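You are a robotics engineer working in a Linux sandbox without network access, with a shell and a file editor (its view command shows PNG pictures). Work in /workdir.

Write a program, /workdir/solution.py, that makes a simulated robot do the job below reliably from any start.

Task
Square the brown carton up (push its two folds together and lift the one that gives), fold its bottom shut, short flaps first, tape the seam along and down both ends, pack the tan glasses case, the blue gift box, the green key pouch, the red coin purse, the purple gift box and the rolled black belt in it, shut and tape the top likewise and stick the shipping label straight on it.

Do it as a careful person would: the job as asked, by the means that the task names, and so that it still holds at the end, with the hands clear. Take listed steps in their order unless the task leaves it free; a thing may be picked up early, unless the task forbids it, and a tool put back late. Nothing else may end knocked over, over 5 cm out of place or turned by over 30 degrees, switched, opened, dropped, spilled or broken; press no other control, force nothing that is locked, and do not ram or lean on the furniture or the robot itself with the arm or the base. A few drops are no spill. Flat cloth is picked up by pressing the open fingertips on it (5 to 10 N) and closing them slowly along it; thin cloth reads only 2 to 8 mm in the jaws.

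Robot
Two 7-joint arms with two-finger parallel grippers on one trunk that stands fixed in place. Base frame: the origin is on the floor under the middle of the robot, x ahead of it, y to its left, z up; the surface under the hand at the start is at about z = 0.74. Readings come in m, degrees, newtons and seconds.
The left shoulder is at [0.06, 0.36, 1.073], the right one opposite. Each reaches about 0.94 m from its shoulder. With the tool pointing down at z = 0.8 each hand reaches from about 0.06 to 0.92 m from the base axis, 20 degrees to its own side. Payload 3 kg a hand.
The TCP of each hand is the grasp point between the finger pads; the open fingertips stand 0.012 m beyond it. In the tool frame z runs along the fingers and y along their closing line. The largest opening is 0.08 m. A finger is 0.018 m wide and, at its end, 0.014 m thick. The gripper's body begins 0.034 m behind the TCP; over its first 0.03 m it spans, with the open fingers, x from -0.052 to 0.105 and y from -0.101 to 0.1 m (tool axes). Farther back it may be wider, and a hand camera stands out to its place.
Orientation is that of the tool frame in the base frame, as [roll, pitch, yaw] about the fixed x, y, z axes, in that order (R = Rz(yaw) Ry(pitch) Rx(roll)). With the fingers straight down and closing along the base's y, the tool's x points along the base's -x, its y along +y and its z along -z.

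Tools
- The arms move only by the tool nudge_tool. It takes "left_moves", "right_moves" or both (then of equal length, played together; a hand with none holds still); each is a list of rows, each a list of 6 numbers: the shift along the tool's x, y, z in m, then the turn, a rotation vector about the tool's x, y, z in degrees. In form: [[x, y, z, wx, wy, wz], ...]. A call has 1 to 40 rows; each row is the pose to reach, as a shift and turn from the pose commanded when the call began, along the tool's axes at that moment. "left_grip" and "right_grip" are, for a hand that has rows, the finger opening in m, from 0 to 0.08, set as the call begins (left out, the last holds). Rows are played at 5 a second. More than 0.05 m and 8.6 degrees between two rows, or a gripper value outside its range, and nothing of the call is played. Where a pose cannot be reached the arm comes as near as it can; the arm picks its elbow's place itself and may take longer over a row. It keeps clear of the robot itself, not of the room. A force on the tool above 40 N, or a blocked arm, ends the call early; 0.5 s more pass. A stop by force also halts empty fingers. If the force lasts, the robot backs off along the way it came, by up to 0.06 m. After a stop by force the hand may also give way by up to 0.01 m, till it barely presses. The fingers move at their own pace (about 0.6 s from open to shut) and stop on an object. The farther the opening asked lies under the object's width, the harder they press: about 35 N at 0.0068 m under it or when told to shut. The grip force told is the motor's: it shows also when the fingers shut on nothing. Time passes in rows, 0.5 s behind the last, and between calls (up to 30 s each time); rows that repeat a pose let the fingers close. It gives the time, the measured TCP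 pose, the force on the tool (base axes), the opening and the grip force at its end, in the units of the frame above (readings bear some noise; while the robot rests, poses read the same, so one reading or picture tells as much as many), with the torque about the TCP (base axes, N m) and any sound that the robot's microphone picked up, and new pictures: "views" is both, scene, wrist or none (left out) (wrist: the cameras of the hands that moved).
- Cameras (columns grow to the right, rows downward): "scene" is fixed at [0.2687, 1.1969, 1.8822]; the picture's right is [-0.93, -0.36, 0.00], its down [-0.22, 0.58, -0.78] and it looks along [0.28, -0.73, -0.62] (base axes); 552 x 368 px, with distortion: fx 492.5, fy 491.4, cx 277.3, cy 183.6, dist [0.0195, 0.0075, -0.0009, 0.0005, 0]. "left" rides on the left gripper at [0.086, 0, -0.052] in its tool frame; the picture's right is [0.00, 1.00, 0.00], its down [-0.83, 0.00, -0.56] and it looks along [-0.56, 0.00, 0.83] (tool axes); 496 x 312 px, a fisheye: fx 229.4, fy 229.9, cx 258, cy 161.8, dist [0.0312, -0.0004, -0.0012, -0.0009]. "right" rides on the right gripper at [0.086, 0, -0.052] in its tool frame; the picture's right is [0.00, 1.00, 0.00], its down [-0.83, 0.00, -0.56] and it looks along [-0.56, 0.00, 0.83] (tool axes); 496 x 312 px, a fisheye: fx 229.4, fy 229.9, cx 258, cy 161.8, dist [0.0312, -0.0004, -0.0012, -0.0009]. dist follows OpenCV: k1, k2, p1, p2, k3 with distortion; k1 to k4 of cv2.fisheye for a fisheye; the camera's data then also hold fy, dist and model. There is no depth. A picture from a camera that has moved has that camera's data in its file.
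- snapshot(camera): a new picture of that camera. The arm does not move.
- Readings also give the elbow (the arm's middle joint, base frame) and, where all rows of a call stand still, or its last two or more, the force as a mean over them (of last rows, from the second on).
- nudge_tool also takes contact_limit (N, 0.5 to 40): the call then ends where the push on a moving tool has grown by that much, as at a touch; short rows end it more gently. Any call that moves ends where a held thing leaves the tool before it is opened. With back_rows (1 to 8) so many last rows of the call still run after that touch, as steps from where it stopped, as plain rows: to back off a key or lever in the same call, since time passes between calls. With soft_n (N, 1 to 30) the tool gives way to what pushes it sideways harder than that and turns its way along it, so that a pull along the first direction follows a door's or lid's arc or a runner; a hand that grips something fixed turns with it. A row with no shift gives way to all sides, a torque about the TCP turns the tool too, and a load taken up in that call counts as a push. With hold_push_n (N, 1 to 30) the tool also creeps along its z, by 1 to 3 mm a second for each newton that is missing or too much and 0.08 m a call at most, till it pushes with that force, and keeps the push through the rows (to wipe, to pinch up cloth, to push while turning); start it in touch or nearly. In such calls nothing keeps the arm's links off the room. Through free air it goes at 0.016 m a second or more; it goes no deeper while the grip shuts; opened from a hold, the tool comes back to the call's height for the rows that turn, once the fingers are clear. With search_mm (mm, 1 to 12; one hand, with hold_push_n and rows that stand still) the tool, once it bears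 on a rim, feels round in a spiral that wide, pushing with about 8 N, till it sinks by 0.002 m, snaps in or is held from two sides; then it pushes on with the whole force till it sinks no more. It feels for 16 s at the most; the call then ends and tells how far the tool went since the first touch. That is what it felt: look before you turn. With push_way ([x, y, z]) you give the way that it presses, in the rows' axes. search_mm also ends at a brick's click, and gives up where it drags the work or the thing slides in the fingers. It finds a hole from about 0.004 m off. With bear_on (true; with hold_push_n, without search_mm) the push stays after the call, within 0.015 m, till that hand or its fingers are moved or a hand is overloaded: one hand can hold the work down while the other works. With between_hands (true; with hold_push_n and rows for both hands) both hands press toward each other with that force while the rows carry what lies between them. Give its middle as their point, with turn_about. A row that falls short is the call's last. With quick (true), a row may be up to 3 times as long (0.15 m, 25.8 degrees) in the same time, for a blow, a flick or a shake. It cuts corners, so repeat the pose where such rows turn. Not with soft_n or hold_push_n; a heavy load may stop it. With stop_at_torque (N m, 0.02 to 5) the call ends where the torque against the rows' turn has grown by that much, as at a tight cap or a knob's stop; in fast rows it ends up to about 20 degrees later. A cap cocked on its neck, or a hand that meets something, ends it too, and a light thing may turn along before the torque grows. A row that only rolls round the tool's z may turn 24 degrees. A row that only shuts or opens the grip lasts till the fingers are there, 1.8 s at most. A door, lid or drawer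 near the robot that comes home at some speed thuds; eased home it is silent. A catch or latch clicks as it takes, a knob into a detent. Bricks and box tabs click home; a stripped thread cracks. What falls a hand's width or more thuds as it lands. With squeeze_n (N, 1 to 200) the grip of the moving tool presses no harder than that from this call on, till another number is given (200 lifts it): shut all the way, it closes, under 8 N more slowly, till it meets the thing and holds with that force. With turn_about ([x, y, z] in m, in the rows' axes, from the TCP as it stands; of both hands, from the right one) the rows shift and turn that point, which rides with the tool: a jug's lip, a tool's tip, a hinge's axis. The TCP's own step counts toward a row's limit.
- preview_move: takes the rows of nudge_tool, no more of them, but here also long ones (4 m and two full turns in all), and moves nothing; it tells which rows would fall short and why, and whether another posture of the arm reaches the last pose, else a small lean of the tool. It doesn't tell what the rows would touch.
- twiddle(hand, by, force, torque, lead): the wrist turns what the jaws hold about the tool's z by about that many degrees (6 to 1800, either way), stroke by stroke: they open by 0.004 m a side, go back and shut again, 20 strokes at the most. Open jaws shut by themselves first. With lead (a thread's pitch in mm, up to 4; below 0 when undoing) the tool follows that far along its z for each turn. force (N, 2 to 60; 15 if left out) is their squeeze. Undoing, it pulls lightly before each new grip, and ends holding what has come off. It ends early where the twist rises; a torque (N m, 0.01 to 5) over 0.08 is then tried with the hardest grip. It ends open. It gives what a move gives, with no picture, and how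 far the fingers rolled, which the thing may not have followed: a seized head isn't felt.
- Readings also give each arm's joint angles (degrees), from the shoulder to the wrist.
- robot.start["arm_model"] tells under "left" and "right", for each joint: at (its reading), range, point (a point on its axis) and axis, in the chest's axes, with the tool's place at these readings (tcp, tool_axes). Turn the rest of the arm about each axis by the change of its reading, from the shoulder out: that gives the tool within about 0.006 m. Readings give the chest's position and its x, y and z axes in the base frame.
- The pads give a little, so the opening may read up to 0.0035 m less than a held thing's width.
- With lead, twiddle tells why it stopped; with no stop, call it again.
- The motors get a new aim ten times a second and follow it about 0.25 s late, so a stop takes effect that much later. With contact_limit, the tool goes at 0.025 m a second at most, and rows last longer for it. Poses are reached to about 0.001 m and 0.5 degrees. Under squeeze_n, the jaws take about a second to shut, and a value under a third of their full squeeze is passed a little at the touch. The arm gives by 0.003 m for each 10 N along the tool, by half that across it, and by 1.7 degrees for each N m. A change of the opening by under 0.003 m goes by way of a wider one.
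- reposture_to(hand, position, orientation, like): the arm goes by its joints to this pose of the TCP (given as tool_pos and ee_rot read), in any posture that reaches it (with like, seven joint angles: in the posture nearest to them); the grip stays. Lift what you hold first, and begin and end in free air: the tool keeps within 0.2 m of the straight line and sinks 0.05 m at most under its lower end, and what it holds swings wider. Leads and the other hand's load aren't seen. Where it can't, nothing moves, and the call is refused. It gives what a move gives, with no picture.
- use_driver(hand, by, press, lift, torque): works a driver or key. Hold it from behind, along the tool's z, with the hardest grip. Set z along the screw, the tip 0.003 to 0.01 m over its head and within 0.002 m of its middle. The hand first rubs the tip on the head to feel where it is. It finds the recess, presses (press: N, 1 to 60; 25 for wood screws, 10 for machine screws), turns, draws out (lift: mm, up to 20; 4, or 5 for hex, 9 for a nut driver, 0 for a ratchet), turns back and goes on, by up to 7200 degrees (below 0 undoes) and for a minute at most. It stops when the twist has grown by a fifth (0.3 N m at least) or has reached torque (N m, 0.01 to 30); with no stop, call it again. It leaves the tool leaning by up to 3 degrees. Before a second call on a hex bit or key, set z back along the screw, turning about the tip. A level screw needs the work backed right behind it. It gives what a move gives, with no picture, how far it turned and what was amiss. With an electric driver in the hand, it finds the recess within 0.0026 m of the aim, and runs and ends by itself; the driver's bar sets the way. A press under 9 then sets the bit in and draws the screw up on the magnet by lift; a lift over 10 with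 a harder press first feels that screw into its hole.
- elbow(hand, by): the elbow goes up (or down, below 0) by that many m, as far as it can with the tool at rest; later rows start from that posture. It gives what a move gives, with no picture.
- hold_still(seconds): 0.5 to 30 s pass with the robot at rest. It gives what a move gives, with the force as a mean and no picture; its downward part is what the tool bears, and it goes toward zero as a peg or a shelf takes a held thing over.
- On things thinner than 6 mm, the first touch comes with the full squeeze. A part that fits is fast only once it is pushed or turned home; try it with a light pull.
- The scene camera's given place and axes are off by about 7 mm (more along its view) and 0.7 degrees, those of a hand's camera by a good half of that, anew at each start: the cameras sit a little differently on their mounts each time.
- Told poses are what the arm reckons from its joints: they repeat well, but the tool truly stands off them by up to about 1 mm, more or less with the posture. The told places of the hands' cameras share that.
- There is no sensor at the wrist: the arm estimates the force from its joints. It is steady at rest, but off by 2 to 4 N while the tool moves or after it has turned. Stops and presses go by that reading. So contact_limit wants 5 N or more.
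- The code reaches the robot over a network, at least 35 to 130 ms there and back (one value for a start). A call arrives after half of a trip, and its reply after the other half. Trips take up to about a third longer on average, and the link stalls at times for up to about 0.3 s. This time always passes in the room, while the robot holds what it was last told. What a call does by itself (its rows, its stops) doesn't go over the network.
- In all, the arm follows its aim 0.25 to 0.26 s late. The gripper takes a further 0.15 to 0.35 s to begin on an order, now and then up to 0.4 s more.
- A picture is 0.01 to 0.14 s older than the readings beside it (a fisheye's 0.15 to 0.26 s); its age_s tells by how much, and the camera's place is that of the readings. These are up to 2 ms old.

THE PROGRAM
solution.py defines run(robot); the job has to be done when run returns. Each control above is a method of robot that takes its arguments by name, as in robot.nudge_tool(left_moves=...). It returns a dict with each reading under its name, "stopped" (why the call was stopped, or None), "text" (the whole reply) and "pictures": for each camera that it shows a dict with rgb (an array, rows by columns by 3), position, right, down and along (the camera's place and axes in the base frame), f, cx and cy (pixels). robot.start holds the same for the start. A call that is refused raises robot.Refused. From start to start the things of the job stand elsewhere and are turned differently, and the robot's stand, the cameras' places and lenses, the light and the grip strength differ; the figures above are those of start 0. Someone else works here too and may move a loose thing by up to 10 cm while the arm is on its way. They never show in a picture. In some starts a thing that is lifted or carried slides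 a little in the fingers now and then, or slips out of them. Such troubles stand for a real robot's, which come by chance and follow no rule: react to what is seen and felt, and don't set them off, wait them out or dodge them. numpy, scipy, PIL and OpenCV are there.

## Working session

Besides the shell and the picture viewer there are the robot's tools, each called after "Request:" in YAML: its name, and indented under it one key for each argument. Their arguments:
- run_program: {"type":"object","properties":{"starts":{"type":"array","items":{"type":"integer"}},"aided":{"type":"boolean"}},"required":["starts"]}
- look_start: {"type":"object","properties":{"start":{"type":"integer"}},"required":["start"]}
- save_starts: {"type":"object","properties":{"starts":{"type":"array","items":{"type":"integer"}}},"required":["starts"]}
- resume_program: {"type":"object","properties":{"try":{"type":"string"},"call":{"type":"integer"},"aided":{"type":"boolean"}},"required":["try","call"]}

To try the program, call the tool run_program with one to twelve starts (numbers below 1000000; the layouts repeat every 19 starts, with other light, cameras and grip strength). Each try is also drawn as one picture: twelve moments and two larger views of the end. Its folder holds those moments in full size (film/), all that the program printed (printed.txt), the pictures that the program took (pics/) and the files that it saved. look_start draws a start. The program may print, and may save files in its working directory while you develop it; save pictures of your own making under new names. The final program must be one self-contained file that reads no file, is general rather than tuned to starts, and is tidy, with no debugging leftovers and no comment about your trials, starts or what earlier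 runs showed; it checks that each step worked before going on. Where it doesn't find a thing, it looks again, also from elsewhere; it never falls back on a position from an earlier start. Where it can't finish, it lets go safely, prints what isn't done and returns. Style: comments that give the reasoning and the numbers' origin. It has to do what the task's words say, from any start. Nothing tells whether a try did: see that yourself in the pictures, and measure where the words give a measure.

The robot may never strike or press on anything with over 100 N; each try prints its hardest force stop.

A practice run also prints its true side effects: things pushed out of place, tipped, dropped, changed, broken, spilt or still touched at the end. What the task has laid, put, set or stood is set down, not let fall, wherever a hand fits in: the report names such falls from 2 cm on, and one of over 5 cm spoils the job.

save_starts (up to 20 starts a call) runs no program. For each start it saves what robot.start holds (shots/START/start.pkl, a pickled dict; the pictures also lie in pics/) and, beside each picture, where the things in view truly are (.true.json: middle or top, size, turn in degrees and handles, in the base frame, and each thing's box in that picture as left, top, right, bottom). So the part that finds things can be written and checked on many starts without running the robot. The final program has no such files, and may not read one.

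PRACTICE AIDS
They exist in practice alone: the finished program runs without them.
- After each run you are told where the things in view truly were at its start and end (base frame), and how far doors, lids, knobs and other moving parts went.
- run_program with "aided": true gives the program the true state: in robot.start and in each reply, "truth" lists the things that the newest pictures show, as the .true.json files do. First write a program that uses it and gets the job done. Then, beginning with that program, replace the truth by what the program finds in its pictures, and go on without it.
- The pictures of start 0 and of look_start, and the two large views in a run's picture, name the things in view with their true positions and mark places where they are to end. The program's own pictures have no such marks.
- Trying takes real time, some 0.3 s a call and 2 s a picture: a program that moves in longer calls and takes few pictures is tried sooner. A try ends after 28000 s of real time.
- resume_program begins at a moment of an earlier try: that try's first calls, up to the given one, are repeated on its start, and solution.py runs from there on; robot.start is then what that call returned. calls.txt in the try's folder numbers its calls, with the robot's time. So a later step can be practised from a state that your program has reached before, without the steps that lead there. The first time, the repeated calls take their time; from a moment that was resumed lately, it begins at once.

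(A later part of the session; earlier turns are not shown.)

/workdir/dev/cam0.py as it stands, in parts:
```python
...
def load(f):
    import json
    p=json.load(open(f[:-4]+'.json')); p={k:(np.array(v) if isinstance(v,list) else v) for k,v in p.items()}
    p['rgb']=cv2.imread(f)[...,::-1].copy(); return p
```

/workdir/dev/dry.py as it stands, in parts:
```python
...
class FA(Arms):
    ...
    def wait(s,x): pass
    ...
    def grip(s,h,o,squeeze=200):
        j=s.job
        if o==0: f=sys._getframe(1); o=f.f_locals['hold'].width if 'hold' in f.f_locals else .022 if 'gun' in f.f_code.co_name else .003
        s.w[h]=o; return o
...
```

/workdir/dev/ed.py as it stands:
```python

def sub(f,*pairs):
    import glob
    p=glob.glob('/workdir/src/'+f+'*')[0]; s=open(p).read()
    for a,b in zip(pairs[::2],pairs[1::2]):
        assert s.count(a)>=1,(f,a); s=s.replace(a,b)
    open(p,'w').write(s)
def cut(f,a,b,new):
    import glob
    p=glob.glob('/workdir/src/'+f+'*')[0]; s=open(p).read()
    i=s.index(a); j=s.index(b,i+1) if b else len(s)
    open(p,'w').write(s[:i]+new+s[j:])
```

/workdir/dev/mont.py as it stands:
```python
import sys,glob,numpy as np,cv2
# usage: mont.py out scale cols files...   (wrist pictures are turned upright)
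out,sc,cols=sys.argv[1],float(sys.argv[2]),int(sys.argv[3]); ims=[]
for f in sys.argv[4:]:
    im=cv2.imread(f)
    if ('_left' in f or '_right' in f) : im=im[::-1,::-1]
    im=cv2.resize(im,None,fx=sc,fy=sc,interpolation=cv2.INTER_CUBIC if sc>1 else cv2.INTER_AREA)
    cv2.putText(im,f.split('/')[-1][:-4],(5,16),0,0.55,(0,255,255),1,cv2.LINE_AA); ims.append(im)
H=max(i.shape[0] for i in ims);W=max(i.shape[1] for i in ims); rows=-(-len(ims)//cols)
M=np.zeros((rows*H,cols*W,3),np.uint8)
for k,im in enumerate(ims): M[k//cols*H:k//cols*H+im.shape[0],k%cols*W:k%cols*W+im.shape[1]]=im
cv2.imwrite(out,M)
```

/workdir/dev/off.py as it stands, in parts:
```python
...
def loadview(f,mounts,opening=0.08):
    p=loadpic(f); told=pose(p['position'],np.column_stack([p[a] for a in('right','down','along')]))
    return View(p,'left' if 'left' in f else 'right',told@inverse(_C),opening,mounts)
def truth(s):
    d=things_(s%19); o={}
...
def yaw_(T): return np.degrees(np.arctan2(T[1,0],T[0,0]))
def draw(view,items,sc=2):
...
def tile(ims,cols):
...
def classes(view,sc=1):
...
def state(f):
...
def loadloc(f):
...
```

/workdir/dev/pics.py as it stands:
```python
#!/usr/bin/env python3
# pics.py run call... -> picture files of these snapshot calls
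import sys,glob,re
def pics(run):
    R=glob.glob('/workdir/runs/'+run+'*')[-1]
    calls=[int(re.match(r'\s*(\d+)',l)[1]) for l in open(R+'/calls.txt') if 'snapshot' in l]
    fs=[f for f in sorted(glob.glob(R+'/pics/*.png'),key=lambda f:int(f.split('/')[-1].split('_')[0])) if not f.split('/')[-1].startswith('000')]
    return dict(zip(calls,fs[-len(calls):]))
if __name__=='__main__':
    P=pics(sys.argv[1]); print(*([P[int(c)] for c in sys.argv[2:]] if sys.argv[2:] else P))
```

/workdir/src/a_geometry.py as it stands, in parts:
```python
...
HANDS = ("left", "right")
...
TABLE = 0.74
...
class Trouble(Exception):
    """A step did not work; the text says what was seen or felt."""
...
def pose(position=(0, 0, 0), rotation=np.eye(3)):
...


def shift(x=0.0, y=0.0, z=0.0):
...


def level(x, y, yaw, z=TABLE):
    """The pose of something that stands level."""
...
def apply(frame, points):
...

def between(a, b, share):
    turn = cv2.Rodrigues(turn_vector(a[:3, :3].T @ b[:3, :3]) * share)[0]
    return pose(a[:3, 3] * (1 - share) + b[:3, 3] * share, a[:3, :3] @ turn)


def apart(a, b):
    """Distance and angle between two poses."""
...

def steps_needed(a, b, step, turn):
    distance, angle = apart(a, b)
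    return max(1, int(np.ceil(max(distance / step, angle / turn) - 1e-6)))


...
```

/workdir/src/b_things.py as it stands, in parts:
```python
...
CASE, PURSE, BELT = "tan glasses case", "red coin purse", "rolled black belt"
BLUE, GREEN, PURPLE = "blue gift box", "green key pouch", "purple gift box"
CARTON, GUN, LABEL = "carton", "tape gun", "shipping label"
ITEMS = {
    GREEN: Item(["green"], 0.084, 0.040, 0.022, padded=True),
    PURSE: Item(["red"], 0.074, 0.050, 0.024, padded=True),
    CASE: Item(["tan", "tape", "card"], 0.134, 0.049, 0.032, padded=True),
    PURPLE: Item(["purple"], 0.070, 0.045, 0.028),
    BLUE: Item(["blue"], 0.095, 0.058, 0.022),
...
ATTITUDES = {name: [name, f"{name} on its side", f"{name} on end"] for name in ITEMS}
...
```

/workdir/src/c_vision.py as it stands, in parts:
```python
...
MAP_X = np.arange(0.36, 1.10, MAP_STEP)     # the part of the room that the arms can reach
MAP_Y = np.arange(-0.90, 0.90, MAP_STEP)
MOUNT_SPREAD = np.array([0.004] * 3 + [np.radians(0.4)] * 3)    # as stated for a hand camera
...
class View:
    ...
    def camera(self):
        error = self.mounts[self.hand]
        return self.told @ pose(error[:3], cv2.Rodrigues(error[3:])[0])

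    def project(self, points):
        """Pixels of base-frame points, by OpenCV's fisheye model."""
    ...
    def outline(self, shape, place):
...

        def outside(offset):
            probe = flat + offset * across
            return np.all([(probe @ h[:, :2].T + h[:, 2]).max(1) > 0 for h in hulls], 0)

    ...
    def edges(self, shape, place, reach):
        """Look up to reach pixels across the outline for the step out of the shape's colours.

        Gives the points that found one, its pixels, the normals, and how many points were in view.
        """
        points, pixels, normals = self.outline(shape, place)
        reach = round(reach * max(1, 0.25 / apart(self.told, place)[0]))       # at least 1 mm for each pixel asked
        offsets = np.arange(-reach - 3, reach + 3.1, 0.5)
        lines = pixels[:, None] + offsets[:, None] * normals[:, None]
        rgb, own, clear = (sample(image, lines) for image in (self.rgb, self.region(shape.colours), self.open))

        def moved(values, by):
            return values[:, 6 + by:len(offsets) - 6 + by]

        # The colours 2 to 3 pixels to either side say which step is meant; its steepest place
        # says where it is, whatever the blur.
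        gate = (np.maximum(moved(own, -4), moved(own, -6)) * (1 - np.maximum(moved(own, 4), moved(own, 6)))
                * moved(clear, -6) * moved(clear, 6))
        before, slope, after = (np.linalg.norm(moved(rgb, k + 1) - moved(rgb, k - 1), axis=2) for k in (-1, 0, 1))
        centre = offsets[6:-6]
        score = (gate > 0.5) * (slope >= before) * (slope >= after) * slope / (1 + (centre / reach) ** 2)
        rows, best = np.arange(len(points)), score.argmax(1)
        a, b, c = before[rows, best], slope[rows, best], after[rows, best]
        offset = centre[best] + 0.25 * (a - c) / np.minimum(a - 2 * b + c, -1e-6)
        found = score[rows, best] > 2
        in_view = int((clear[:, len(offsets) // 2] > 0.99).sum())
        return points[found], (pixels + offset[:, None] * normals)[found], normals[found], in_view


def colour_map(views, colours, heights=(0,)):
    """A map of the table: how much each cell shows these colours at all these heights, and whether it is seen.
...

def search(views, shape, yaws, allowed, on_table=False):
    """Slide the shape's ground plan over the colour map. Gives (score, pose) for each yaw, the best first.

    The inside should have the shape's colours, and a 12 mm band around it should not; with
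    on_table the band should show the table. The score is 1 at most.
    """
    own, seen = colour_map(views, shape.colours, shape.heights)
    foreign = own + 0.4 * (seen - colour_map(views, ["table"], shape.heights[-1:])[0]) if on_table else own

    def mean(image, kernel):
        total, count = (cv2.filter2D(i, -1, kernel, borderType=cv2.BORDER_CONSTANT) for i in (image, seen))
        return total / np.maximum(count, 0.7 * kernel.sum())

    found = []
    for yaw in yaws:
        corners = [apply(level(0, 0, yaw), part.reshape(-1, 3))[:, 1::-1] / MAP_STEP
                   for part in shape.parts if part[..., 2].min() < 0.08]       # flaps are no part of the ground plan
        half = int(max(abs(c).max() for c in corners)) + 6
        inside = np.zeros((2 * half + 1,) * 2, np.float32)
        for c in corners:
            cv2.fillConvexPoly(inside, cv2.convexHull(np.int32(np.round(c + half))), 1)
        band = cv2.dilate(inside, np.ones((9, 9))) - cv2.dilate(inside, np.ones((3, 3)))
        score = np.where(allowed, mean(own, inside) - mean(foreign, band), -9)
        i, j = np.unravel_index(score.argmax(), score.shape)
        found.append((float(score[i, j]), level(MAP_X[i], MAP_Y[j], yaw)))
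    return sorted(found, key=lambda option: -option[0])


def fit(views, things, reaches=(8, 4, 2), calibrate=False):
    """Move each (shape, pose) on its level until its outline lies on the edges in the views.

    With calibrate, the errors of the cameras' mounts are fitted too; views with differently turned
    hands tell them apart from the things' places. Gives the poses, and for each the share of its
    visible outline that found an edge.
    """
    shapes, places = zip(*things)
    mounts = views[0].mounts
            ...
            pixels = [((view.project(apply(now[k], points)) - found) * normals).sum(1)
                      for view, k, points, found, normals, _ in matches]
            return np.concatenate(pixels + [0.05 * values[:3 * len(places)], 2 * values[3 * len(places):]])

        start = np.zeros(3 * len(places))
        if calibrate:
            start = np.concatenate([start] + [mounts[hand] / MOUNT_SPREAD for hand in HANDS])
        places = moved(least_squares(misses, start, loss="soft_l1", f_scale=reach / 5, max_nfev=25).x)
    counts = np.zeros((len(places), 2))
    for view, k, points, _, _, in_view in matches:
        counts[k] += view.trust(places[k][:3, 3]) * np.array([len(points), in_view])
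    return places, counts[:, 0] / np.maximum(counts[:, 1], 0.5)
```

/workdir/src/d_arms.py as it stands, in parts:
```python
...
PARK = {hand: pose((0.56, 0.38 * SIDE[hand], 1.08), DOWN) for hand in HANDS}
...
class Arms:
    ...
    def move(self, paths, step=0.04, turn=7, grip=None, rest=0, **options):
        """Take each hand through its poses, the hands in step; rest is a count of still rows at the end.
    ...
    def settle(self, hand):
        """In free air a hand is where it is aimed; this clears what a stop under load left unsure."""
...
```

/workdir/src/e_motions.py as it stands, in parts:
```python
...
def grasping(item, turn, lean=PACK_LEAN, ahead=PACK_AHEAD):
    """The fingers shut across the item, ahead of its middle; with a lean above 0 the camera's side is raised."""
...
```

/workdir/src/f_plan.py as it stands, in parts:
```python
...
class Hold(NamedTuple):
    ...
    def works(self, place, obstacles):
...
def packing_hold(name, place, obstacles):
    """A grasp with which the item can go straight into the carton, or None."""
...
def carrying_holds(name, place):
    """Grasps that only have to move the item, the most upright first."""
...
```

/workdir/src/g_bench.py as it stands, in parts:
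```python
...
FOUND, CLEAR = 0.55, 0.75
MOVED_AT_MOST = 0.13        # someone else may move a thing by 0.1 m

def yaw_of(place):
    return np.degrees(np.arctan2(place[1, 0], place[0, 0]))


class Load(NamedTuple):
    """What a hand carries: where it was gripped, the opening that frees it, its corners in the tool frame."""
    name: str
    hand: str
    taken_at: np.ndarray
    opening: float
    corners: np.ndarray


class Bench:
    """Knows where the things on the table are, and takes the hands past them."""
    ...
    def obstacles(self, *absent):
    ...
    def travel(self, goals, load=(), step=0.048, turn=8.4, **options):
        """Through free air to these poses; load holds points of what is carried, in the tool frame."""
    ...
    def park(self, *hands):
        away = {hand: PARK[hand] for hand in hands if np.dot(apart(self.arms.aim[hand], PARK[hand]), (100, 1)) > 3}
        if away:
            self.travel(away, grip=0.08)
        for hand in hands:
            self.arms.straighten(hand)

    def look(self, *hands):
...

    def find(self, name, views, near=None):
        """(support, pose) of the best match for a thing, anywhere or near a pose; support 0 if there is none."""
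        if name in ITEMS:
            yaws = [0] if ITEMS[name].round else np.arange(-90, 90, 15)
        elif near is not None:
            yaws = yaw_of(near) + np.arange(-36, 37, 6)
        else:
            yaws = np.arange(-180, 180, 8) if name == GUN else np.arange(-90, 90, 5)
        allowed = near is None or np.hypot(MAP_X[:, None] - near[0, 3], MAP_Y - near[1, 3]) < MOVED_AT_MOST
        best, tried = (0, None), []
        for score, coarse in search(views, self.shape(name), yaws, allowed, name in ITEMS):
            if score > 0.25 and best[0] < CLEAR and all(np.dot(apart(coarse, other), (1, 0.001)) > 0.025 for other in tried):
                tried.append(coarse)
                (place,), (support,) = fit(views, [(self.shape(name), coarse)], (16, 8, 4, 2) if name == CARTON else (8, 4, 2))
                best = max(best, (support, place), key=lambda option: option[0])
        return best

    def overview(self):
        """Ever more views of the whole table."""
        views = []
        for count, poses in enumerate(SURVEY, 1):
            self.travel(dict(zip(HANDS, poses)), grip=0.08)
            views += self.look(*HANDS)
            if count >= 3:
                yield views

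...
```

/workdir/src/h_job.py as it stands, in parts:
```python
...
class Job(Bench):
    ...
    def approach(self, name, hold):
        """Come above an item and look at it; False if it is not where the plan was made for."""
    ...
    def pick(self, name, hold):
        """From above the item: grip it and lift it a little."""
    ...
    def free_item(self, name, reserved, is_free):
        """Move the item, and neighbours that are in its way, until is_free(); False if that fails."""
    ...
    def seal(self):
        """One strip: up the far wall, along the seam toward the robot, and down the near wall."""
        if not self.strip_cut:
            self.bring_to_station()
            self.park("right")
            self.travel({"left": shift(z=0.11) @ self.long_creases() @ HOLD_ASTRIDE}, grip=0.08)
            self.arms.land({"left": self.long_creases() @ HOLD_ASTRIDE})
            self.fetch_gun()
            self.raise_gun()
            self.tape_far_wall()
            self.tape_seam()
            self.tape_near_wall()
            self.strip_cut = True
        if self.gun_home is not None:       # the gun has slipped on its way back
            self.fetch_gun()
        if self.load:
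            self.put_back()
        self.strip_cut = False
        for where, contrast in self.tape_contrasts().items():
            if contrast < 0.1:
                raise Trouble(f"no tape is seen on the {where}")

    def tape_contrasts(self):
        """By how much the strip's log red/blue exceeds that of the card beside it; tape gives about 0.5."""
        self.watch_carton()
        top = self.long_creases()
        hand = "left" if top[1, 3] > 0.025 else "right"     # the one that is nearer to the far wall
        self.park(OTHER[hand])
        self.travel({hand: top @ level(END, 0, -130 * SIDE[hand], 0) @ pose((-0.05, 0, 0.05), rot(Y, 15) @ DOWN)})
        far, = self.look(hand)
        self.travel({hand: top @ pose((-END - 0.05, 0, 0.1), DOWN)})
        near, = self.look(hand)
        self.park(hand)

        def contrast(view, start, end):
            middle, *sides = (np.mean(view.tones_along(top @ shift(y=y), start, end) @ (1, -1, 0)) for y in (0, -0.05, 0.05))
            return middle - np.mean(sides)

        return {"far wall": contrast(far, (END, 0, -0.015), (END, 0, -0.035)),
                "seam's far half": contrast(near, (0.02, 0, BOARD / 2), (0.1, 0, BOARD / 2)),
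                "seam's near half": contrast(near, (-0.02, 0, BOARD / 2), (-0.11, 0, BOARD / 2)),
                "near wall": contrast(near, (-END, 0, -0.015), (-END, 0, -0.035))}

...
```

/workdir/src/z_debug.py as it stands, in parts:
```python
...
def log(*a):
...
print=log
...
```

View /tmp/m.png

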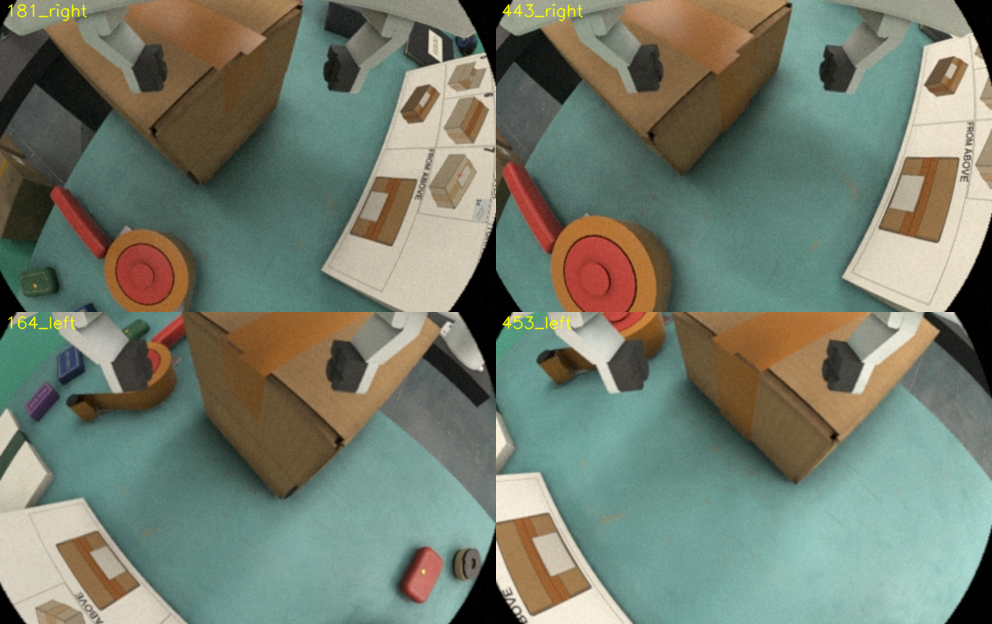

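```bash
cd /workdir; sed -i 's/if contrast < 0.1:/if contrast < 0.08:/; s/tape gives about 0.5\./tape gives 0.5, in shade 0.2./' src/h_job.py; grep -h "^STEP 12\|^SHIFT" runs/068_start206/log.txt; python3 - <<'E'
exec(open('/workdir/dev/off.py').read())
n=re.search(r'STEP 12.*@(\d+)',open('runs/068_start206/log.txt').read())[1]
for k,p in state('runs/068_start206/state_%s.pkl'%n)['places'].items(): print(k,p[:2,3].round(3),round(yaw_(p)))
E
cat > dev/x_drop.py <<'E'

def drop(job,name,x,y,yaw,z=.95):
    hold=packing_hold(name,job.places[name],job.obstacles(name)) or next(h for h in carrying_holds(name,job.places[name]) if h.works(job.places[name],job.obstacles(name)))
    job.approach(name,hold) or job.approach(name,hold); job.pick(name,hold)
    job.travel({hold.hand: level(x,y,yaw,z-.02)@grasping(ITEMS[name],0)},job.load.corners)
    job.arms.grip(hold.hand,.08); job.load=None; job.places.pop(name)
def record(job,names):
    job._sv=1; job.arms.robot.truth={}
    for views in job.overview(): pass
    job._sv=0
    pickle.dump(dict(names=names,views=[v.src for v in views],mounts=job.mounts,places=job.places,truth=job.arms.robot.truth),open('fall_%d.pkl'%job.arms.robot.n,'wb'))
    for n in names: log(job.arms.robot.truth.get(n))
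E
cat > dev/x1.py <<'E'

def experiment(job):
    g=job.places[GUN]; P=lambda *p: apply(g,(*p,0))[:2]; f=job.places[LABEL]
    b=job.places[BLUE][:2,3]; c=job.places[CASE][:2,3]
    D=[(GREEN,*P(-.06,-.02),10),(PURPLE,*P(.07,-.02),40),(BLUE,.64,-.15,10,.97),(PURSE,*(c+(.02,.02)),30),(BELT,.64,.19,0,.97)]
    for d in D:
        try: drop(job,*d)
        except Trouble as e: log('T',d[0],e); job.load=None
    record(job,[d[0] for d in D])
E
src/mk.py 25 runs/068_start206/state_$(grep -h "^STEP 12" runs/068_start206/log.txt | sed 's/.*@//').pkl dev/x_drop.py dev/x1.py
```

```text
STEP 12 pack the blue gift box @177
SHIFT purple gift box right slide 811 -480 740
SHIFT purple gift box right slide 822 -478 740
carton [0.643 0.002] -92
tape gun [ 0.744 -0.29 ] 8
shipping label [0.829 0.424] -11
green key pouch [ 0.745 -0.416] -7
red coin purse [0.594 0.32 ] -87
tan glasses case [0.71  0.363] 71
purple gift box [ 0.917 -0.451] 40
blue gift box [ 0.635 -0.452] 81
rolled black belt [0.6   0.539] -39
```

Request:
resume_program:
  try: "068_start206"
  call: 177
  aided: true

```text
start 206: the program ran to its end; ended at 505 s after 9 calls; force stops 0; side effects: order keys was dropped, not set down; green key pouch was let fall 19 cm into its place; picture: runs/069_start206/film.png
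truly, at the start (base frame, m): brown carton middle [0.669, 0.104, 0.742], turned -92.0 degrees; tan glasses case middle [0.71, 0.363, 0.756], turned -109.0 degrees; brown carton inside top [0.624, 0.106, 0.828], turned -92.0 degrees; blue gift box middle [0.634, -0.452, 0.751], turned 81.0 degrees; green key pouch middle [0.746, -0.416, 0.751], turned -7.0 degrees; red coin purse middle [0.595, 0.32, 0.752], turned -87.0 degrees; purple gift box middle [0.917, -0.451, 0.754], turned -139.0 degrees; rolled black belt middle [0.601, 0.54, 0.755], turned -67.0 degrees; shipping label middle [0.83, 0.424, 0.815], turned -101.0 degrees; brown carton back wall middle [0.664, -0.065, 0.752], turned to 178.0 degrees (shut 90.0, open 0.0); brown carton back bottom flap middle [0.57, -0.063, 0.752], turned to 0.0 degrees (shut 90.0, open 0.0); brown carton back top flap middle [0.758, -0.068, 0.752], turned to 0.0 degrees (shut 90.0, open 0.0); red tape gun middle [0.777, -0.269, 0.769], turned 7.0 degrees; brown carton left bottom flap middle [0.58, 0.142, 0.749], turned to 0.0 degrees (shut 90.0, open 0.0); brown carton left wall middle [0.67, 0.139, 0.749], turned to 2.0 degrees (shut 90.0, open 0.0); brown carton front bottom flap middle [0.575, 0.107, 0.742], turned to 0.0 degrees (shut 90.0, open 0.0)
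truly, at the end (base frame, m): brown carton middle [0.556, 0.003, 0.792], turned 87.0 degrees; tan glasses case middle [0.71, 0.363, 0.756], turned -109.0 degrees; brown carton inside top [0.642, -0.001, 0.748], turned 87.0 degrees; blue gift box middle [0.634, -0.452, 0.751], turned 81.0 degrees; green key pouch middle [0.692, -0.359, 0.751], turned 3.0 degrees; red coin purse middle [0.595, 0.32, 0.752], turned -87.0 degrees; purple gift box middle [0.917, -0.451, 0.754], turned -139.0 degrees; rolled black belt middle [0.601, 0.54, 0.755], turned -67.0 degrees; shipping label middle [0.83, 0.424, 0.815], turned -101.0 degrees; brown carton left top flap middle [0.637, -0.143, 0.875], turned to -32.8 degrees (shut 90.0, open 0.0); red tape gun middle [0.773, -0.268, 0.769], turned 8.0 degrees; brown carton left wall middle [0.637, -0.12, 0.792], turned to 87.8 degrees (shut 90.0, open 0.0); brown carton left bottom flap middle [0.638, -0.077, 0.746], turned to 89.9 degrees (shut 90.0, open 0.0); brown carton right top flap middle [0.648, 0.147, 0.875], turned to -32.8 degrees (shut 90.0, open 0.0); brown carton back top flap middle [0.752, 0.0, 0.88], turned to -32.2 degrees (shut 90.0, open 0.0); brown carton back wall middle [0.729, 0.001, 0.792], turned to 92.2 degrees (shut 90.0, open 0.0)
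truly, parts that move: brown carton back wall turns from 90 (shut) to 0 (open) degrees: 178 at the start, 48.6 to 178 on the way, 92.2 at the end; brown carton back bottom flap turns from 90 (shut) to 0 (open) degrees: 0 at the start, 0 to 90.2 on the way, 90 at the end; brown carton back top flap turns from 90 (shut) to 0 (open) degrees: 0 at the start, -67.3 to 1.7 on the way, -32.2 at the end; brown carton left bottom flap turns from 90 (shut) to 0 (open) degrees: 0 at the start, 0 to 149.9 on the way, 89.9 at the end; brown carton left wall turns from 90 (shut) to 0 (open) degrees: 2 at the start, 2 to 131.4 on the way, 87.8 at the end; brown carton front bottom flap turns from 90 (shut) to 0 (open) degrees: 0 at the start, 0 to 90.3 on the way, 90.2 at the end; brown carton front top flap turns from 90 (shut) to 0 (open) degrees: 0 at the start, -67.5 to 1.1 on the way, -32.2 at the end; brown carton left top flap turns from 90 (shut) to 0 (open) degrees: 0 at the start, -68.3 to 0 on the way, -32.8 at the end
```

```bash
cd /workdir; R=runs/$(ls runs | tail -1); echo $R; grep -v "^ c\|^LOC" $R/log.txt | cut -c1-260; python3 dev/mont.py /tmp/m.png 1 2 $(ls $R/pics/*.png | tail -10 | sed -n '2,3p;5,6p')
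```

```text
runs/069_start206
EXC Traceback (most recent call last):
  File "solution.py", line 2203, in run
    if 'experiment' in globals(): experiment(job)
                                  ~~~~~~~~~~^^^^^
  File "solution.py", line 2230, in experiment
    try: drop(job,*d)
         ~~~~^^^^^^^^
  File "solution.py", line 2214, in drop
    hold=packing_hold(name,job.places[name],job.obstacles(name)) or next(h for h in carrying_holds(name,job.places[name]) if h.works(job.places[name],job.obstacles(name)))
                                                                    ~~~~^^^^^^^^^^^^^^^^^^^^^^^^^^^^^^^^^^^^^^^^^^^^^^^^^^^^^^^^^^^^^^^^^^^^^^^^^^^^^^^^^^^^^^^^^^^^^^^^^^^
StopIteration

END @186
Traceback (most recent call last):
  File "/workdir/dev/mont.py", line 9, in <module>
    H=max(i.shape[0] for i in ims);W=max(i.shape[1] for i in ims); rows=-(-len(ims)//cols)
ValueError: max() iterable argument is empty
```

View /tmp/m.png

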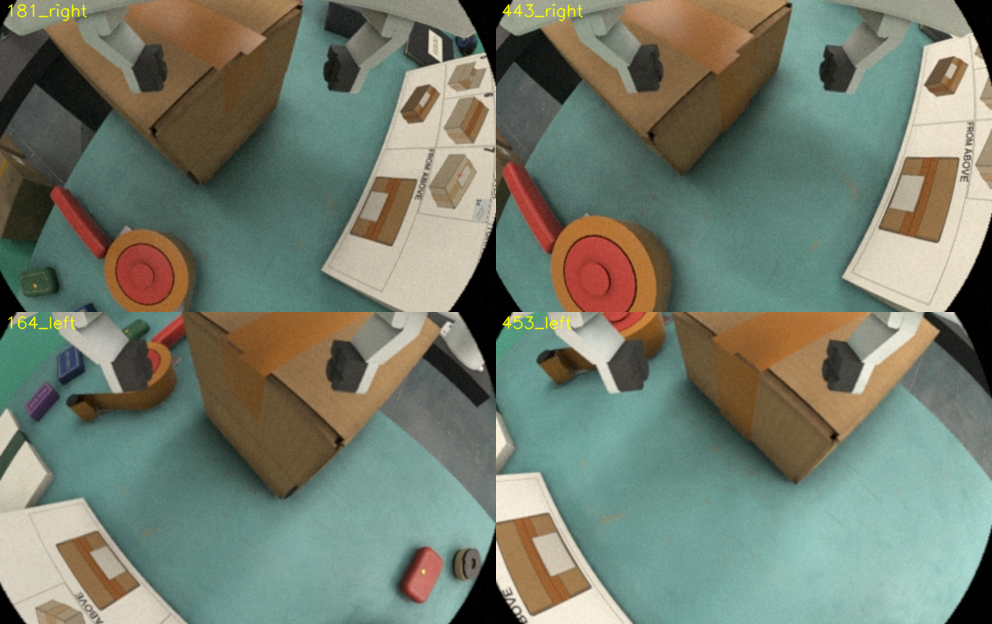

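```bash
cd /workdir; cat > dev/x_drop.py <<'E'

def drop(job,name,x,y,yaw,z=.95):
    h=lambda: packing_hold(name,job.places[name],job.obstacles(name))
    for _ in range(3):
        if not job.free_item(name,job.obstacles()[-1:],h): raise Trouble('no hold')
        hold=h()
        if job.approach(name,hold): break
    job.pick(name,hold)
    job.travel({hold.hand: level(x,y,yaw,z-.02)@grasping(ITEMS[name],0)},job.load.corners)
    job.arms.grip(hold.hand,.08); job.load=None; job.arms.wait(1)
    job.arms.move({hold.hand:shift(z=.08)@job.arms.aim[hold.hand]},rest=2); job.arms.settle(hold.hand); job.look(hold.hand)
    return job.arms.robot.truth.get(name)
def record(job,names):
    job._sv=1; job.arms.robot.truth={}
    for views in job.overview(): pass
    job._sv=0
    pickle.dump(dict(names=names,views=[v.src for v in views],mounts=job.mounts,places=job.places,truth=job.arms.robot.truth,bare=job.bare),open('fall_%d.pkl'%job.arms.robot.n,'wb'))
    for n in names: log({k:v for k,v in job.arms.robot.truth.get(n,{}).items() if k!='box'})
def awkward(job,name,spot,rng,z=.94,n=4):
    for _ in range(n):
        try: t=drop(job,name,*spot(),rng.uniform(-35,35),z)
        except Trouble as e: log('T',name,e); job.load=None; return
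        if not t: log('unseen',name); return
        job.places[name]=level(*t['centre'][:2],t['yaw']); log('fell',name,t['centre'])
        if abs(t['centre'][2]-TABLE-ITEMS[name].height/2)>.003: return t
E
cat > dev/x1.py <<'E'

def experiment(job):
    rng=np.random.default_rng(1); U=rng.uniform
    g=job.places[GUN]; P=lambda *p: apply(g,(*p,0))[:2]
    awkward(job,GREEN,lambda:P(U(-.09,-.02),U(-.018,-.005)),rng)
    awkward(job,PURPLE,lambda:P(U(0,.09),U(-.04,-.01)),rng)
    awkward(job,BLUE,lambda:(.64,U(-.15,-.12)),rng,.97)
    awkward(job,PURSE,lambda:job.places[CASE][:2,3]+U(-.035,.035,2),rng)
    awkward(job,BELT,lambda:(.64,U(.12,.16)),rng,.97)
    record(job,[GREEN,PURPLE,BLUE,PURSE,BELT])
E
src/mk.py 25 runs/068_start206/state_177.pkl dev/x_drop.py dev/x1.py
```

```text
(no output)
```

Request:
resume_program:
  try: "068_start206"
  call: 177
  aided: true

```text
start 206: the program ran to its end; ended at 676 s after 88 calls; force stops 0; side effects: order belt was dropped, not set down; order fob was dropped, not set down; order cards was dropped, not set down; order keys was dropped, not set down; order purse was dropped, not set down; blue gift box was let fall 20 cm into its place; picture: runs/070_start206/film.png
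truly, at the start (base frame, m): brown carton middle [0.669, 0.104, 0.742], turned -92.0 degrees; tan glasses case middle [0.71, 0.363, 0.756], turned -109.0 degrees; brown carton inside top [0.624, 0.106, 0.828], turned -92.0 degrees; blue gift box middle [0.634, -0.452, 0.751], turned 81.0 degrees; green key pouch middle [0.746, -0.416, 0.751], turned -7.0 degrees; red coin purse middle [0.595, 0.32, 0.752], turned -87.0 degrees; purple gift box middle [0.917, -0.451, 0.754], turned -139.0 degrees; rolled black belt middle [0.601, 0.54, 0.755], turned -67.0 degrees; shipping label middle [0.83, 0.424, 0.815], turned -101.0 degrees; brown carton back wall middle [0.664, -0.065, 0.752], turned to 178.0 degrees (shut 90.0, open 0.0); brown carton back bottom flap middle [0.57, -0.063, 0.752], turned to 0.0 degrees (shut 90.0, open 0.0); brown carton back top flap middle [0.758, -0.068, 0.752], turned to 0.0 degrees (shut 90.0, open 0.0); red tape gun middle [0.777, -0.269, 0.769], turned 7.0 degrees; brown carton left bottom flap middle [0.58, 0.142, 0.749], turned to 0.0 degrees (shut 90.0, open 0.0); brown carton left wall middle [0.67, 0.139, 0.749], turned to 2.0 degrees (shut 90.0, open 0.0); brown carton front bottom flap middle [0.575, 0.107, 0.742], turned to 0.0 degrees (shut 90.0, open 0.0)
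truly, at the end (base frame, m): brown carton middle [0.556, 0.002, 0.792], turned 88.0 degrees; tan glasses case middle [0.71, 0.363, 0.756], turned -109.0 degrees; brown carton inside top [0.643, -0.002, 0.748], turned 88.0 degrees; blue gift box middle [0.661, -0.047, 0.758], turned 11.0 degrees; green key pouch middle [0.692, -0.304, 0.797], turned -24.0 degrees; red coin purse middle [0.714, 0.33, 0.784], turned 18.0 degrees; purple gift box middle [0.811, -0.46, 0.754], turned 12.0 degrees; rolled black belt middle [0.642, 0.024, 0.761], turned 78.0 degrees; shipping label middle [0.83, 0.424, 0.815], turned -101.0 degrees; label feeder middle [0.855, 0.419, 0.777], turned -101.0 degrees; red tape gun middle [0.773, -0.267, 0.769], turned 8.0 degrees; brown carton left top flap middle [0.639, -0.143, 0.876], turned to -32.6 degrees (shut 90.0, open 0.0)
truly, parts that move: brown carton back wall turns from 90 (shut) to 0 (open) degrees: 178 at the start, 92.2 to 178 on the way, 92.2 at the end; brown carton back bottom flap turns from 90 (shut) to 0 (open) degrees: 0 at the start, 0 to 90 on the way, 90 at the end; brown carton back top flap turns from 90 (shut) to 0 (open) degrees: 0 at the start, -32.2 to 0 on the way, -32.1 at the end; brown carton left bottom flap turns from 90 (shut) to 0 (open) degrees: 0 at the start, 0 to 89.9 on the way, 89.9 at the end; brown carton left wall turns from 90 (shut) to 0 (open) degrees: 2 at the start, 2 to 87.8 on the way, 87.8 at the end; brown carton front bottom flap turns from 90 (shut) to 0 (open) degrees: 0 at the start, 0 to 90.2 on the way, 90.2 at the end; brown carton left top flap turns from 90 (shut) to 0 (open) degrees: -32.8 at the start, -32.9 to -32.6 on the way, -32.6 at the end; brown carton right top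 flap turns from 90 (shut) to 0 (open) degrees: -32.8 at the start, -32.8 to -32.6 on the way, -32.8 at the end
```

```bash
cd /workdir; R=runs/$(ls runs | tail -1); echo $R; grep -v "^ c\|^LOC" $R/log.txt | cut -c1-260; rm /tmp/m.png; python3 dev/mont.py /tmp/m.png 1 2 $(ls $R/pics/*.png | tail -10 | sed -n '3,6p')
```

```text
runs/070_start206
fell green key pouch [0.692, -0.304, 0.797]
SHIFT purple gift box right slide 811 -480 740
SHIFT purple gift box right slide 822 -478 740
T purple gift box a hand could not reach its pose
fell blue gift box [0.661, -0.03, 0.758]
fell red coin purse [0.714, 0.33, 0.784]
fell rolled black belt [0.642, 0.024, 0.761]
{'name': 'green key pouch', 'centre': [0.692, -0.304, 0.797], 'size': [0.084, 0.04, 0.022], 'yaw': -24.0, 'tilt': 0, 'foot_top_z': [0.786, 0.808]}
{'name': 'purple gift box', 'centre': [0.811, -0.46, 0.754], 'size': [0.07, 0.045, 0.028], 'yaw': 12.0, 'tilt': 0, 'foot_top_z': [0.74, 0.768]}
{'name': 'blue gift box', 'centre': [0.661, -0.047, 0.758], 'size': [0.095, 0.058, 0.022], 'yaw': 11.0, 'tilt': 180, 'foot_top_z': [0.747, 0.769]}
{'name': 'red coin purse', 'centre': [0.714, 0.33, 0.784], 'size': [0.074, 0.05, 0.024], 'yaw': 18.0, 'tilt': 0, 'foot_top_z': [0.772, 0.796]}
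{'name': 'rolled black belt', 'centre': [0.642, 0.024, 0.761], 'size': [0.056, 0.056, 0.03], 'yaw': 78.0, 'tilt': 175, 'foot_top_z': [0.743, 0.779]}
END @265
```

View /tmp/m.png

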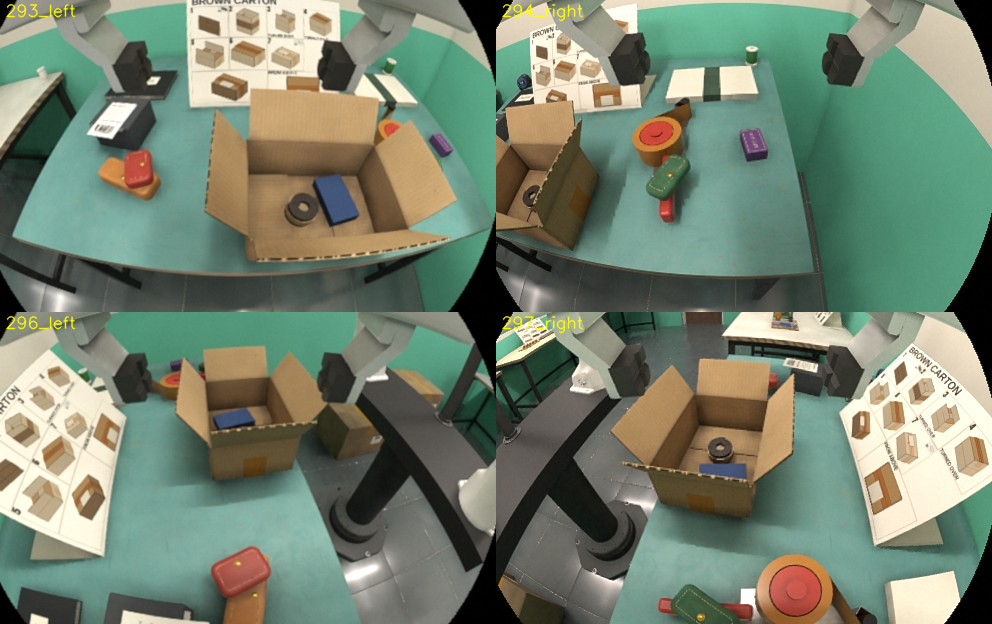

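```bash
cd /workdir; cat > /tmp/e.py <<'E'
exec(open('/workdir/dev/ed.py').read())
sub('c_','''def search(views, shape, yaws, allowed, on_table=False):
    """Slide the shape's ground plan over the colour map. Gives (score, pose) for each yaw, the best first.

    The inside should have the shape's colours, and a 12 mm band around it should not; with
    on_table the band should show the table. The score is 1 at most.
    """
    own, seen = colour_map(views, shape.colours, shape.heights)
''','''def search(views, shape, yaws, allowed, on_table, raised):
    """Slide the shape's ground plan over the colour map. Gives (score, pose) for each yaw, the best first.

    The inside should have the shape's colours, and a 12 mm band around it should not; with
    on_table the band should show the table. The score is 1 at most.
    """
    own, seen = colour_map(views, shape.colours, np.add(shape.heights, raised))
''','level(MAP_X[i], MAP_Y[j], yaw)))','level(MAP_X[i], MAP_Y[j], yaw, TABLE + raised)))')
cut('c_','def fit(','    counts = np.zeros','''def fit(views, things, reaches=(8, 4, 2), calibrate=False, tilting=False):
    """Move each (shape, pose) until its outline lies on the edges in the views: on its level, unless tilting.

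    With calibrate, the errors of the cameras' mounts are fitted too; views with differently turned
    hands tell them apart from the things' places. Gives the poses, and for each the share of its
    visible outline that found an edge.
    """
    shapes, places = zip(*things)
    mounts = views[0].mounts
    freedoms = np.diag([0.001] * 3 + [np.radians(1)] * 3)[range(6) if tilting else [0, 1, 5]]
    count = len(freedoms) * len(places)
    for reach in reaches:
        matches = [(view, k, *view.edges(shape, places[k], reach))
                   for view in views for k, shape in enumerate(shapes)]

        def moved(values):
            if calibrate:
                mounts.update(zip(HANDS, values[count:].reshape(2, 6) * MOUNT_SPREAD))
            return list(map(nudged, places, values[:count].reshape(len(places), -1) @ freedoms))

        def misses(values):
            now = moved(values)
            pixels = [((view.project(apply(now[k], points)) - found) * normals).sum(1)
                      for view, k, points, found, normals, _ in matches]
            return np.concatenate(pixels + [0.05 * values[:count], 2 * values[count:]])

        start = np.concatenate([np.zeros(count)] + [mounts[hand] / MOUNT_SPREAD for hand in HANDS if calibrate])
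        places = moved(least_squares(misses, start, loss="soft_l1", f_scale=reach / 5, max_nfev=25).x)
''')
sub('c_','''        error = self.mounts[self.hand]
        return self.told @ pose(error[:3], cv2.Rodrigues(error[3:])[0])
''','''        return nudged(self.told, self.mounts[self.hand])
''')
sub('a_','def between(a, b, share):','''def nudged(frame, change):
    """A frame after a shift along its own axes and a turn about them (a rotation vector in radians)."""
    return frame @ pose(change[:3], cv2.Rodrigues(change[3:])[0])


def yaw_of(place):
    return np.degrees(np.arctan2(place[1, 0], place[0, 0]))


def between(a, b, share):''')
cut('g_','def yaw_of','class Load','')
cut('g_','    def find(self','    def overview','''    def find(self, name, views, near=None, raised=0.0):
        """(support, pose) of the best match for a thing, anywhere or near a pose; support 0 if there is none.

        What is raised above the table by about so much may be tilted too.
        """
        if name in ITEMS:
            yaws = [0] if ITEMS[name].round else np.arange(-90, 90, 15)
        elif near is not None:
            yaws = yaw_of(near) + np.arange(-36, 37, 6)
        else:
            yaws = np.arange(-180, 180, 8) if name == GUN else np.arange(-90, 90, 5)
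        allowed = near is None or np.hypot(MAP_X[:, None] - near[0, 3], MAP_Y - near[1, 3]) < MOVED_AT_MOST
        shape, reaches = self.shape(name), (16, 8, 4, 2) if name == CARTON or raised else (8, 4, 2)
        best, tried = (0, None), []
        for score, coarse in search(views, shape, yaws, allowed, name in ITEMS and not raised, raised):
            if score > 0.25 and best[0] < CLEAR and all(offset(coarse, other, 0.001) > 0.025 for other in tried):
                tried.append(coarse)
                (place,), (support,) = fit(views, [(shape, coarse)], reaches, tilting=raised > 0)
                best = max(best, (support, place), key=lambda option: option[0])
        return best

''')
sub('a_','def steps_needed(','''def offset(a, b, per_degree=0.002):
    """How far apart two poses are as one length: a degree moves the carton's ends by 2 mm, an item's by 1."""
    return np.dot(apart(a, b), (1, per_degree))


def steps_needed(''')
import re,glob
for f in glob.glob('/workdir/src/[b-h]_*.py'):
    s=open(f).read()
    def r(m): return 'offset(%s%s)'%(m[1],'' if m[2]=='0.002' else ', '+m[2])
    s=re.sub(r'np\.dot\(apart\((.*?)\), \(1, ([\d.]+)\)\)',r,s); open(f,'w').write(s)
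sub('g_','np.dot(apart(self.arms.aim[hand], PARK[hand]), (100, 1)) > 3','offset(self.arms.aim[hand], PARK[hand], 0.01) > 0.03')
sub('c_','def outside(offset):','def outside(distance):','flat + offset * across','flat + distance * across','        offset = centre[best]','        steepest = centre[best]','(pixels + offset[:, None] * normals)','(pixels + steepest[:, None] * normals)')
E
python3 /tmp/e.py; grep -n "offset\b" src/[a-h]*.py | cut -c1-170; cat > dev/t13.py <<'E'
exec(open('/workdir/dev/off.py').read())
for f in sys.argv[1:]:
    d=loadloc(f)
    for n in d['names']:
        t=d['truth'].get(n); print(n,t and (t['centre'],t['yaw'],t['tilt'])); t0=time.time()
        for r in (0,.015,.04,.065):
            o=[]
            for a in ATTITUDES[n]:
                b=Bench.__new__(Bench); s,p=b.find(a,d['views'][:6],None,r)
                o.append('%.2f'%s+('' if s<.5 else ' %s y%.0f t%.0f'%(np.round((apply(p,(0,0,ITEMS[a].height/2))-t['centre'])*1000),yaw_of(p),np.degrees(np.arccos(min(1,p[2,2]))))))
            print('  ',r,' | '.join(o))
        print('   %.0fs'%(time.time()-t0))
E
OMP_NUM_THREADS=1 python3 dev/t13.py runs/070*/fall_*.pkl
```

```text
src/a_geometry.py:93:def offset(a, b, per_degree=0.002):
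src/d_arms.py:176:        came_to = np.argmin([sum(offset(row[hand], self.aim[hand]) for hand in row) for row in rows])
src/f_plan.py:265:        options.sort(key=lambda spot: offset(spot, place, 0.0005))
src/g_bench.py:74:        away = {hand: PARK[hand] for hand in hands if offset(self.arms.aim[hand], PARK[hand], 0.01) > 0.03}
src/g_bench.py:99:            if score > 0.25 and best[0] < CLEAR and all(offset(coarse, other, 0.001) > 0.025 for other in tried):
src/g_bench.py:163:        return offset(place, known, 0.001)
src/h_job.py:182:        if offset(self.places[CARTON], way[-1]) > 0.016:
src/h_job.py:360:        if offset(self.places[CARTON], self.station) > 0.025:
green key pouch ([0.692, -0.304, 0.797], -24.0, 0)
   0 0.29 | 0.42 | 0.59 [-324.  109.  -15.] y-18 t0
   0.015 0.88 [-0. -0. -0.] y-24 t1 | 0.44 | 0.47
   0.04 0.90 [-0. -0. -0.] y-24 t1 | 0.55 [0. 1. 1.] y-39 t13 | 0.80 [-301.  101.   31.] y-24 t54
   0.065 0.90 [-1.  0. -0.] y-24 t3 | 0.49 | 0.69 [ 3. -1. 19.] y38 t46
   30s
purple gift box ([0.811, -0.46, 0.754], 12.0, 0)
   0 0.98 [-1.  0.  0.] y12 t0 | 0.58 [-3.  6.  8.] y18 t0 | 0.60 [-21.  -3.  21.] y-77 t0
   0.015 0.97 [ 0. -1. -1.] y11 t3 | 0.79 [ 1. -1. -2.] y11 t31 | 0.80 [ 12.  -4. -17.] y76 t20
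   0.04 0.97 [ 0. -1. -1.] y11 t3 | 0.83 [ 1. -1. -2.] y12 t31 | 0.79 [-5. -2.  1.] y82 t18
   0.065 0.97 [ 0. -1. -1.] y11 t3 | 0.78 [ 1. -1. -1.] y10 t29 | 0.79 [ 12.  -3. -17.] y78 t21
   19s
blue gift box ([0.661, -0.047, 0.758], 11.0, 180)
   0 0.00 | 0.00 | 0.00
   0.015 0.62 [ 1. -3.  4.] y11 t21 | 0.59 [ 1. -0.  3.] y11 t89 | 0.45
   0.04 0.60 [ 1. -3.  5.] y11 t22 | 0.48 | 0.43
   0.065 0.54 [-2. -0. 20.] y10 t42 | 0.78 [528. 612.  19.] y22 t48 | 0.38
   28s
red coin purse ([0.714, 0.33, 0.784], 18.0, 0)
   0 0.40 | 0.41 | 0.52 [20. 10. -7.] y-61 t0
   0.015 0.98 [-1.  0.  0.] y18 t1 | 0.72 [-1.  4.  5.] y14 t38 | 0.56 [  95. -587.    8.] y111 t107
   0.04 0.98 [-1.  0.  0.] y18 t1 | 0.75 [-0.  3.  4.] y10 t40 | 0.67 [  83. -593.   39.] y-23 t18
   0.065 0.63 [  92. -586.   11.] y-2 t17 | 0.74 [-0.  3.  4.] y9 t40 | 0.69 [  83. -593.   38.] y-51 t16
   30s
rolled black belt ([0.642, 0.024, 0.761], 78.0, 175)
   0 0.10 | 0.27 | 0.27
   0.015 0.00 | 0.50 | 0.50
   0.04 0.45 | 0.54 [-143. -482.   28.] y-43 t66 | 0.54 [-143. -482.   28.] y-43 t66
   0.065 0.40 | 0.43 | 0.43
   25s
```

```bash
cd /workdir; cat > /tmp/t.py <<'E'
exec(open('/workdir/dev/off.py').read())
from pics import pics
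ims=[]; M={h:np.zeros(6) for h in HANDS}
for R in ('068_start203','068_start206','068_start208','068_start210','068_start214','066_start202'):
    P=pics(R); L=open('runs/'+R+'/log.txt').read().split('\n')
    I=[i for i,l in enumerate(L) if l.startswith('INSIDE')]; print([L[i][7:] for i in I])
    for i in (I[3],I[5]):
        n=int(re.match(r' c(\d+)',[x for x in L[:i] if x.startswith(' c') and 'snap' not in x][-1])[1])+1
        v=loadview(P[n],M); ims+=[draw(v,[],1)[90:250,128:368],classes(v)[90:250,128:368]]
cv2.imwrite('/workdir/v/a.png',tile(ims,4))
E
python3 /tmp/t.py
```

```text
['0.72', '1.10', '0.93', '3.85', '1.00', '2.11']
['0.72', '1.09', '0.96', '4.07', '0.96', '1.80']
['0.74', '1.11', '0.98', '3.89', '0.96', '2.08']
['0.62', '1.11', '0.92', '3.75', '1.01', '2.26']
['0.70', '1.10', '0.95', '3.77', '1.02', '2.00']
['0.73', '1.08', '0.94', '4.17', '1.04', '1.65']
```

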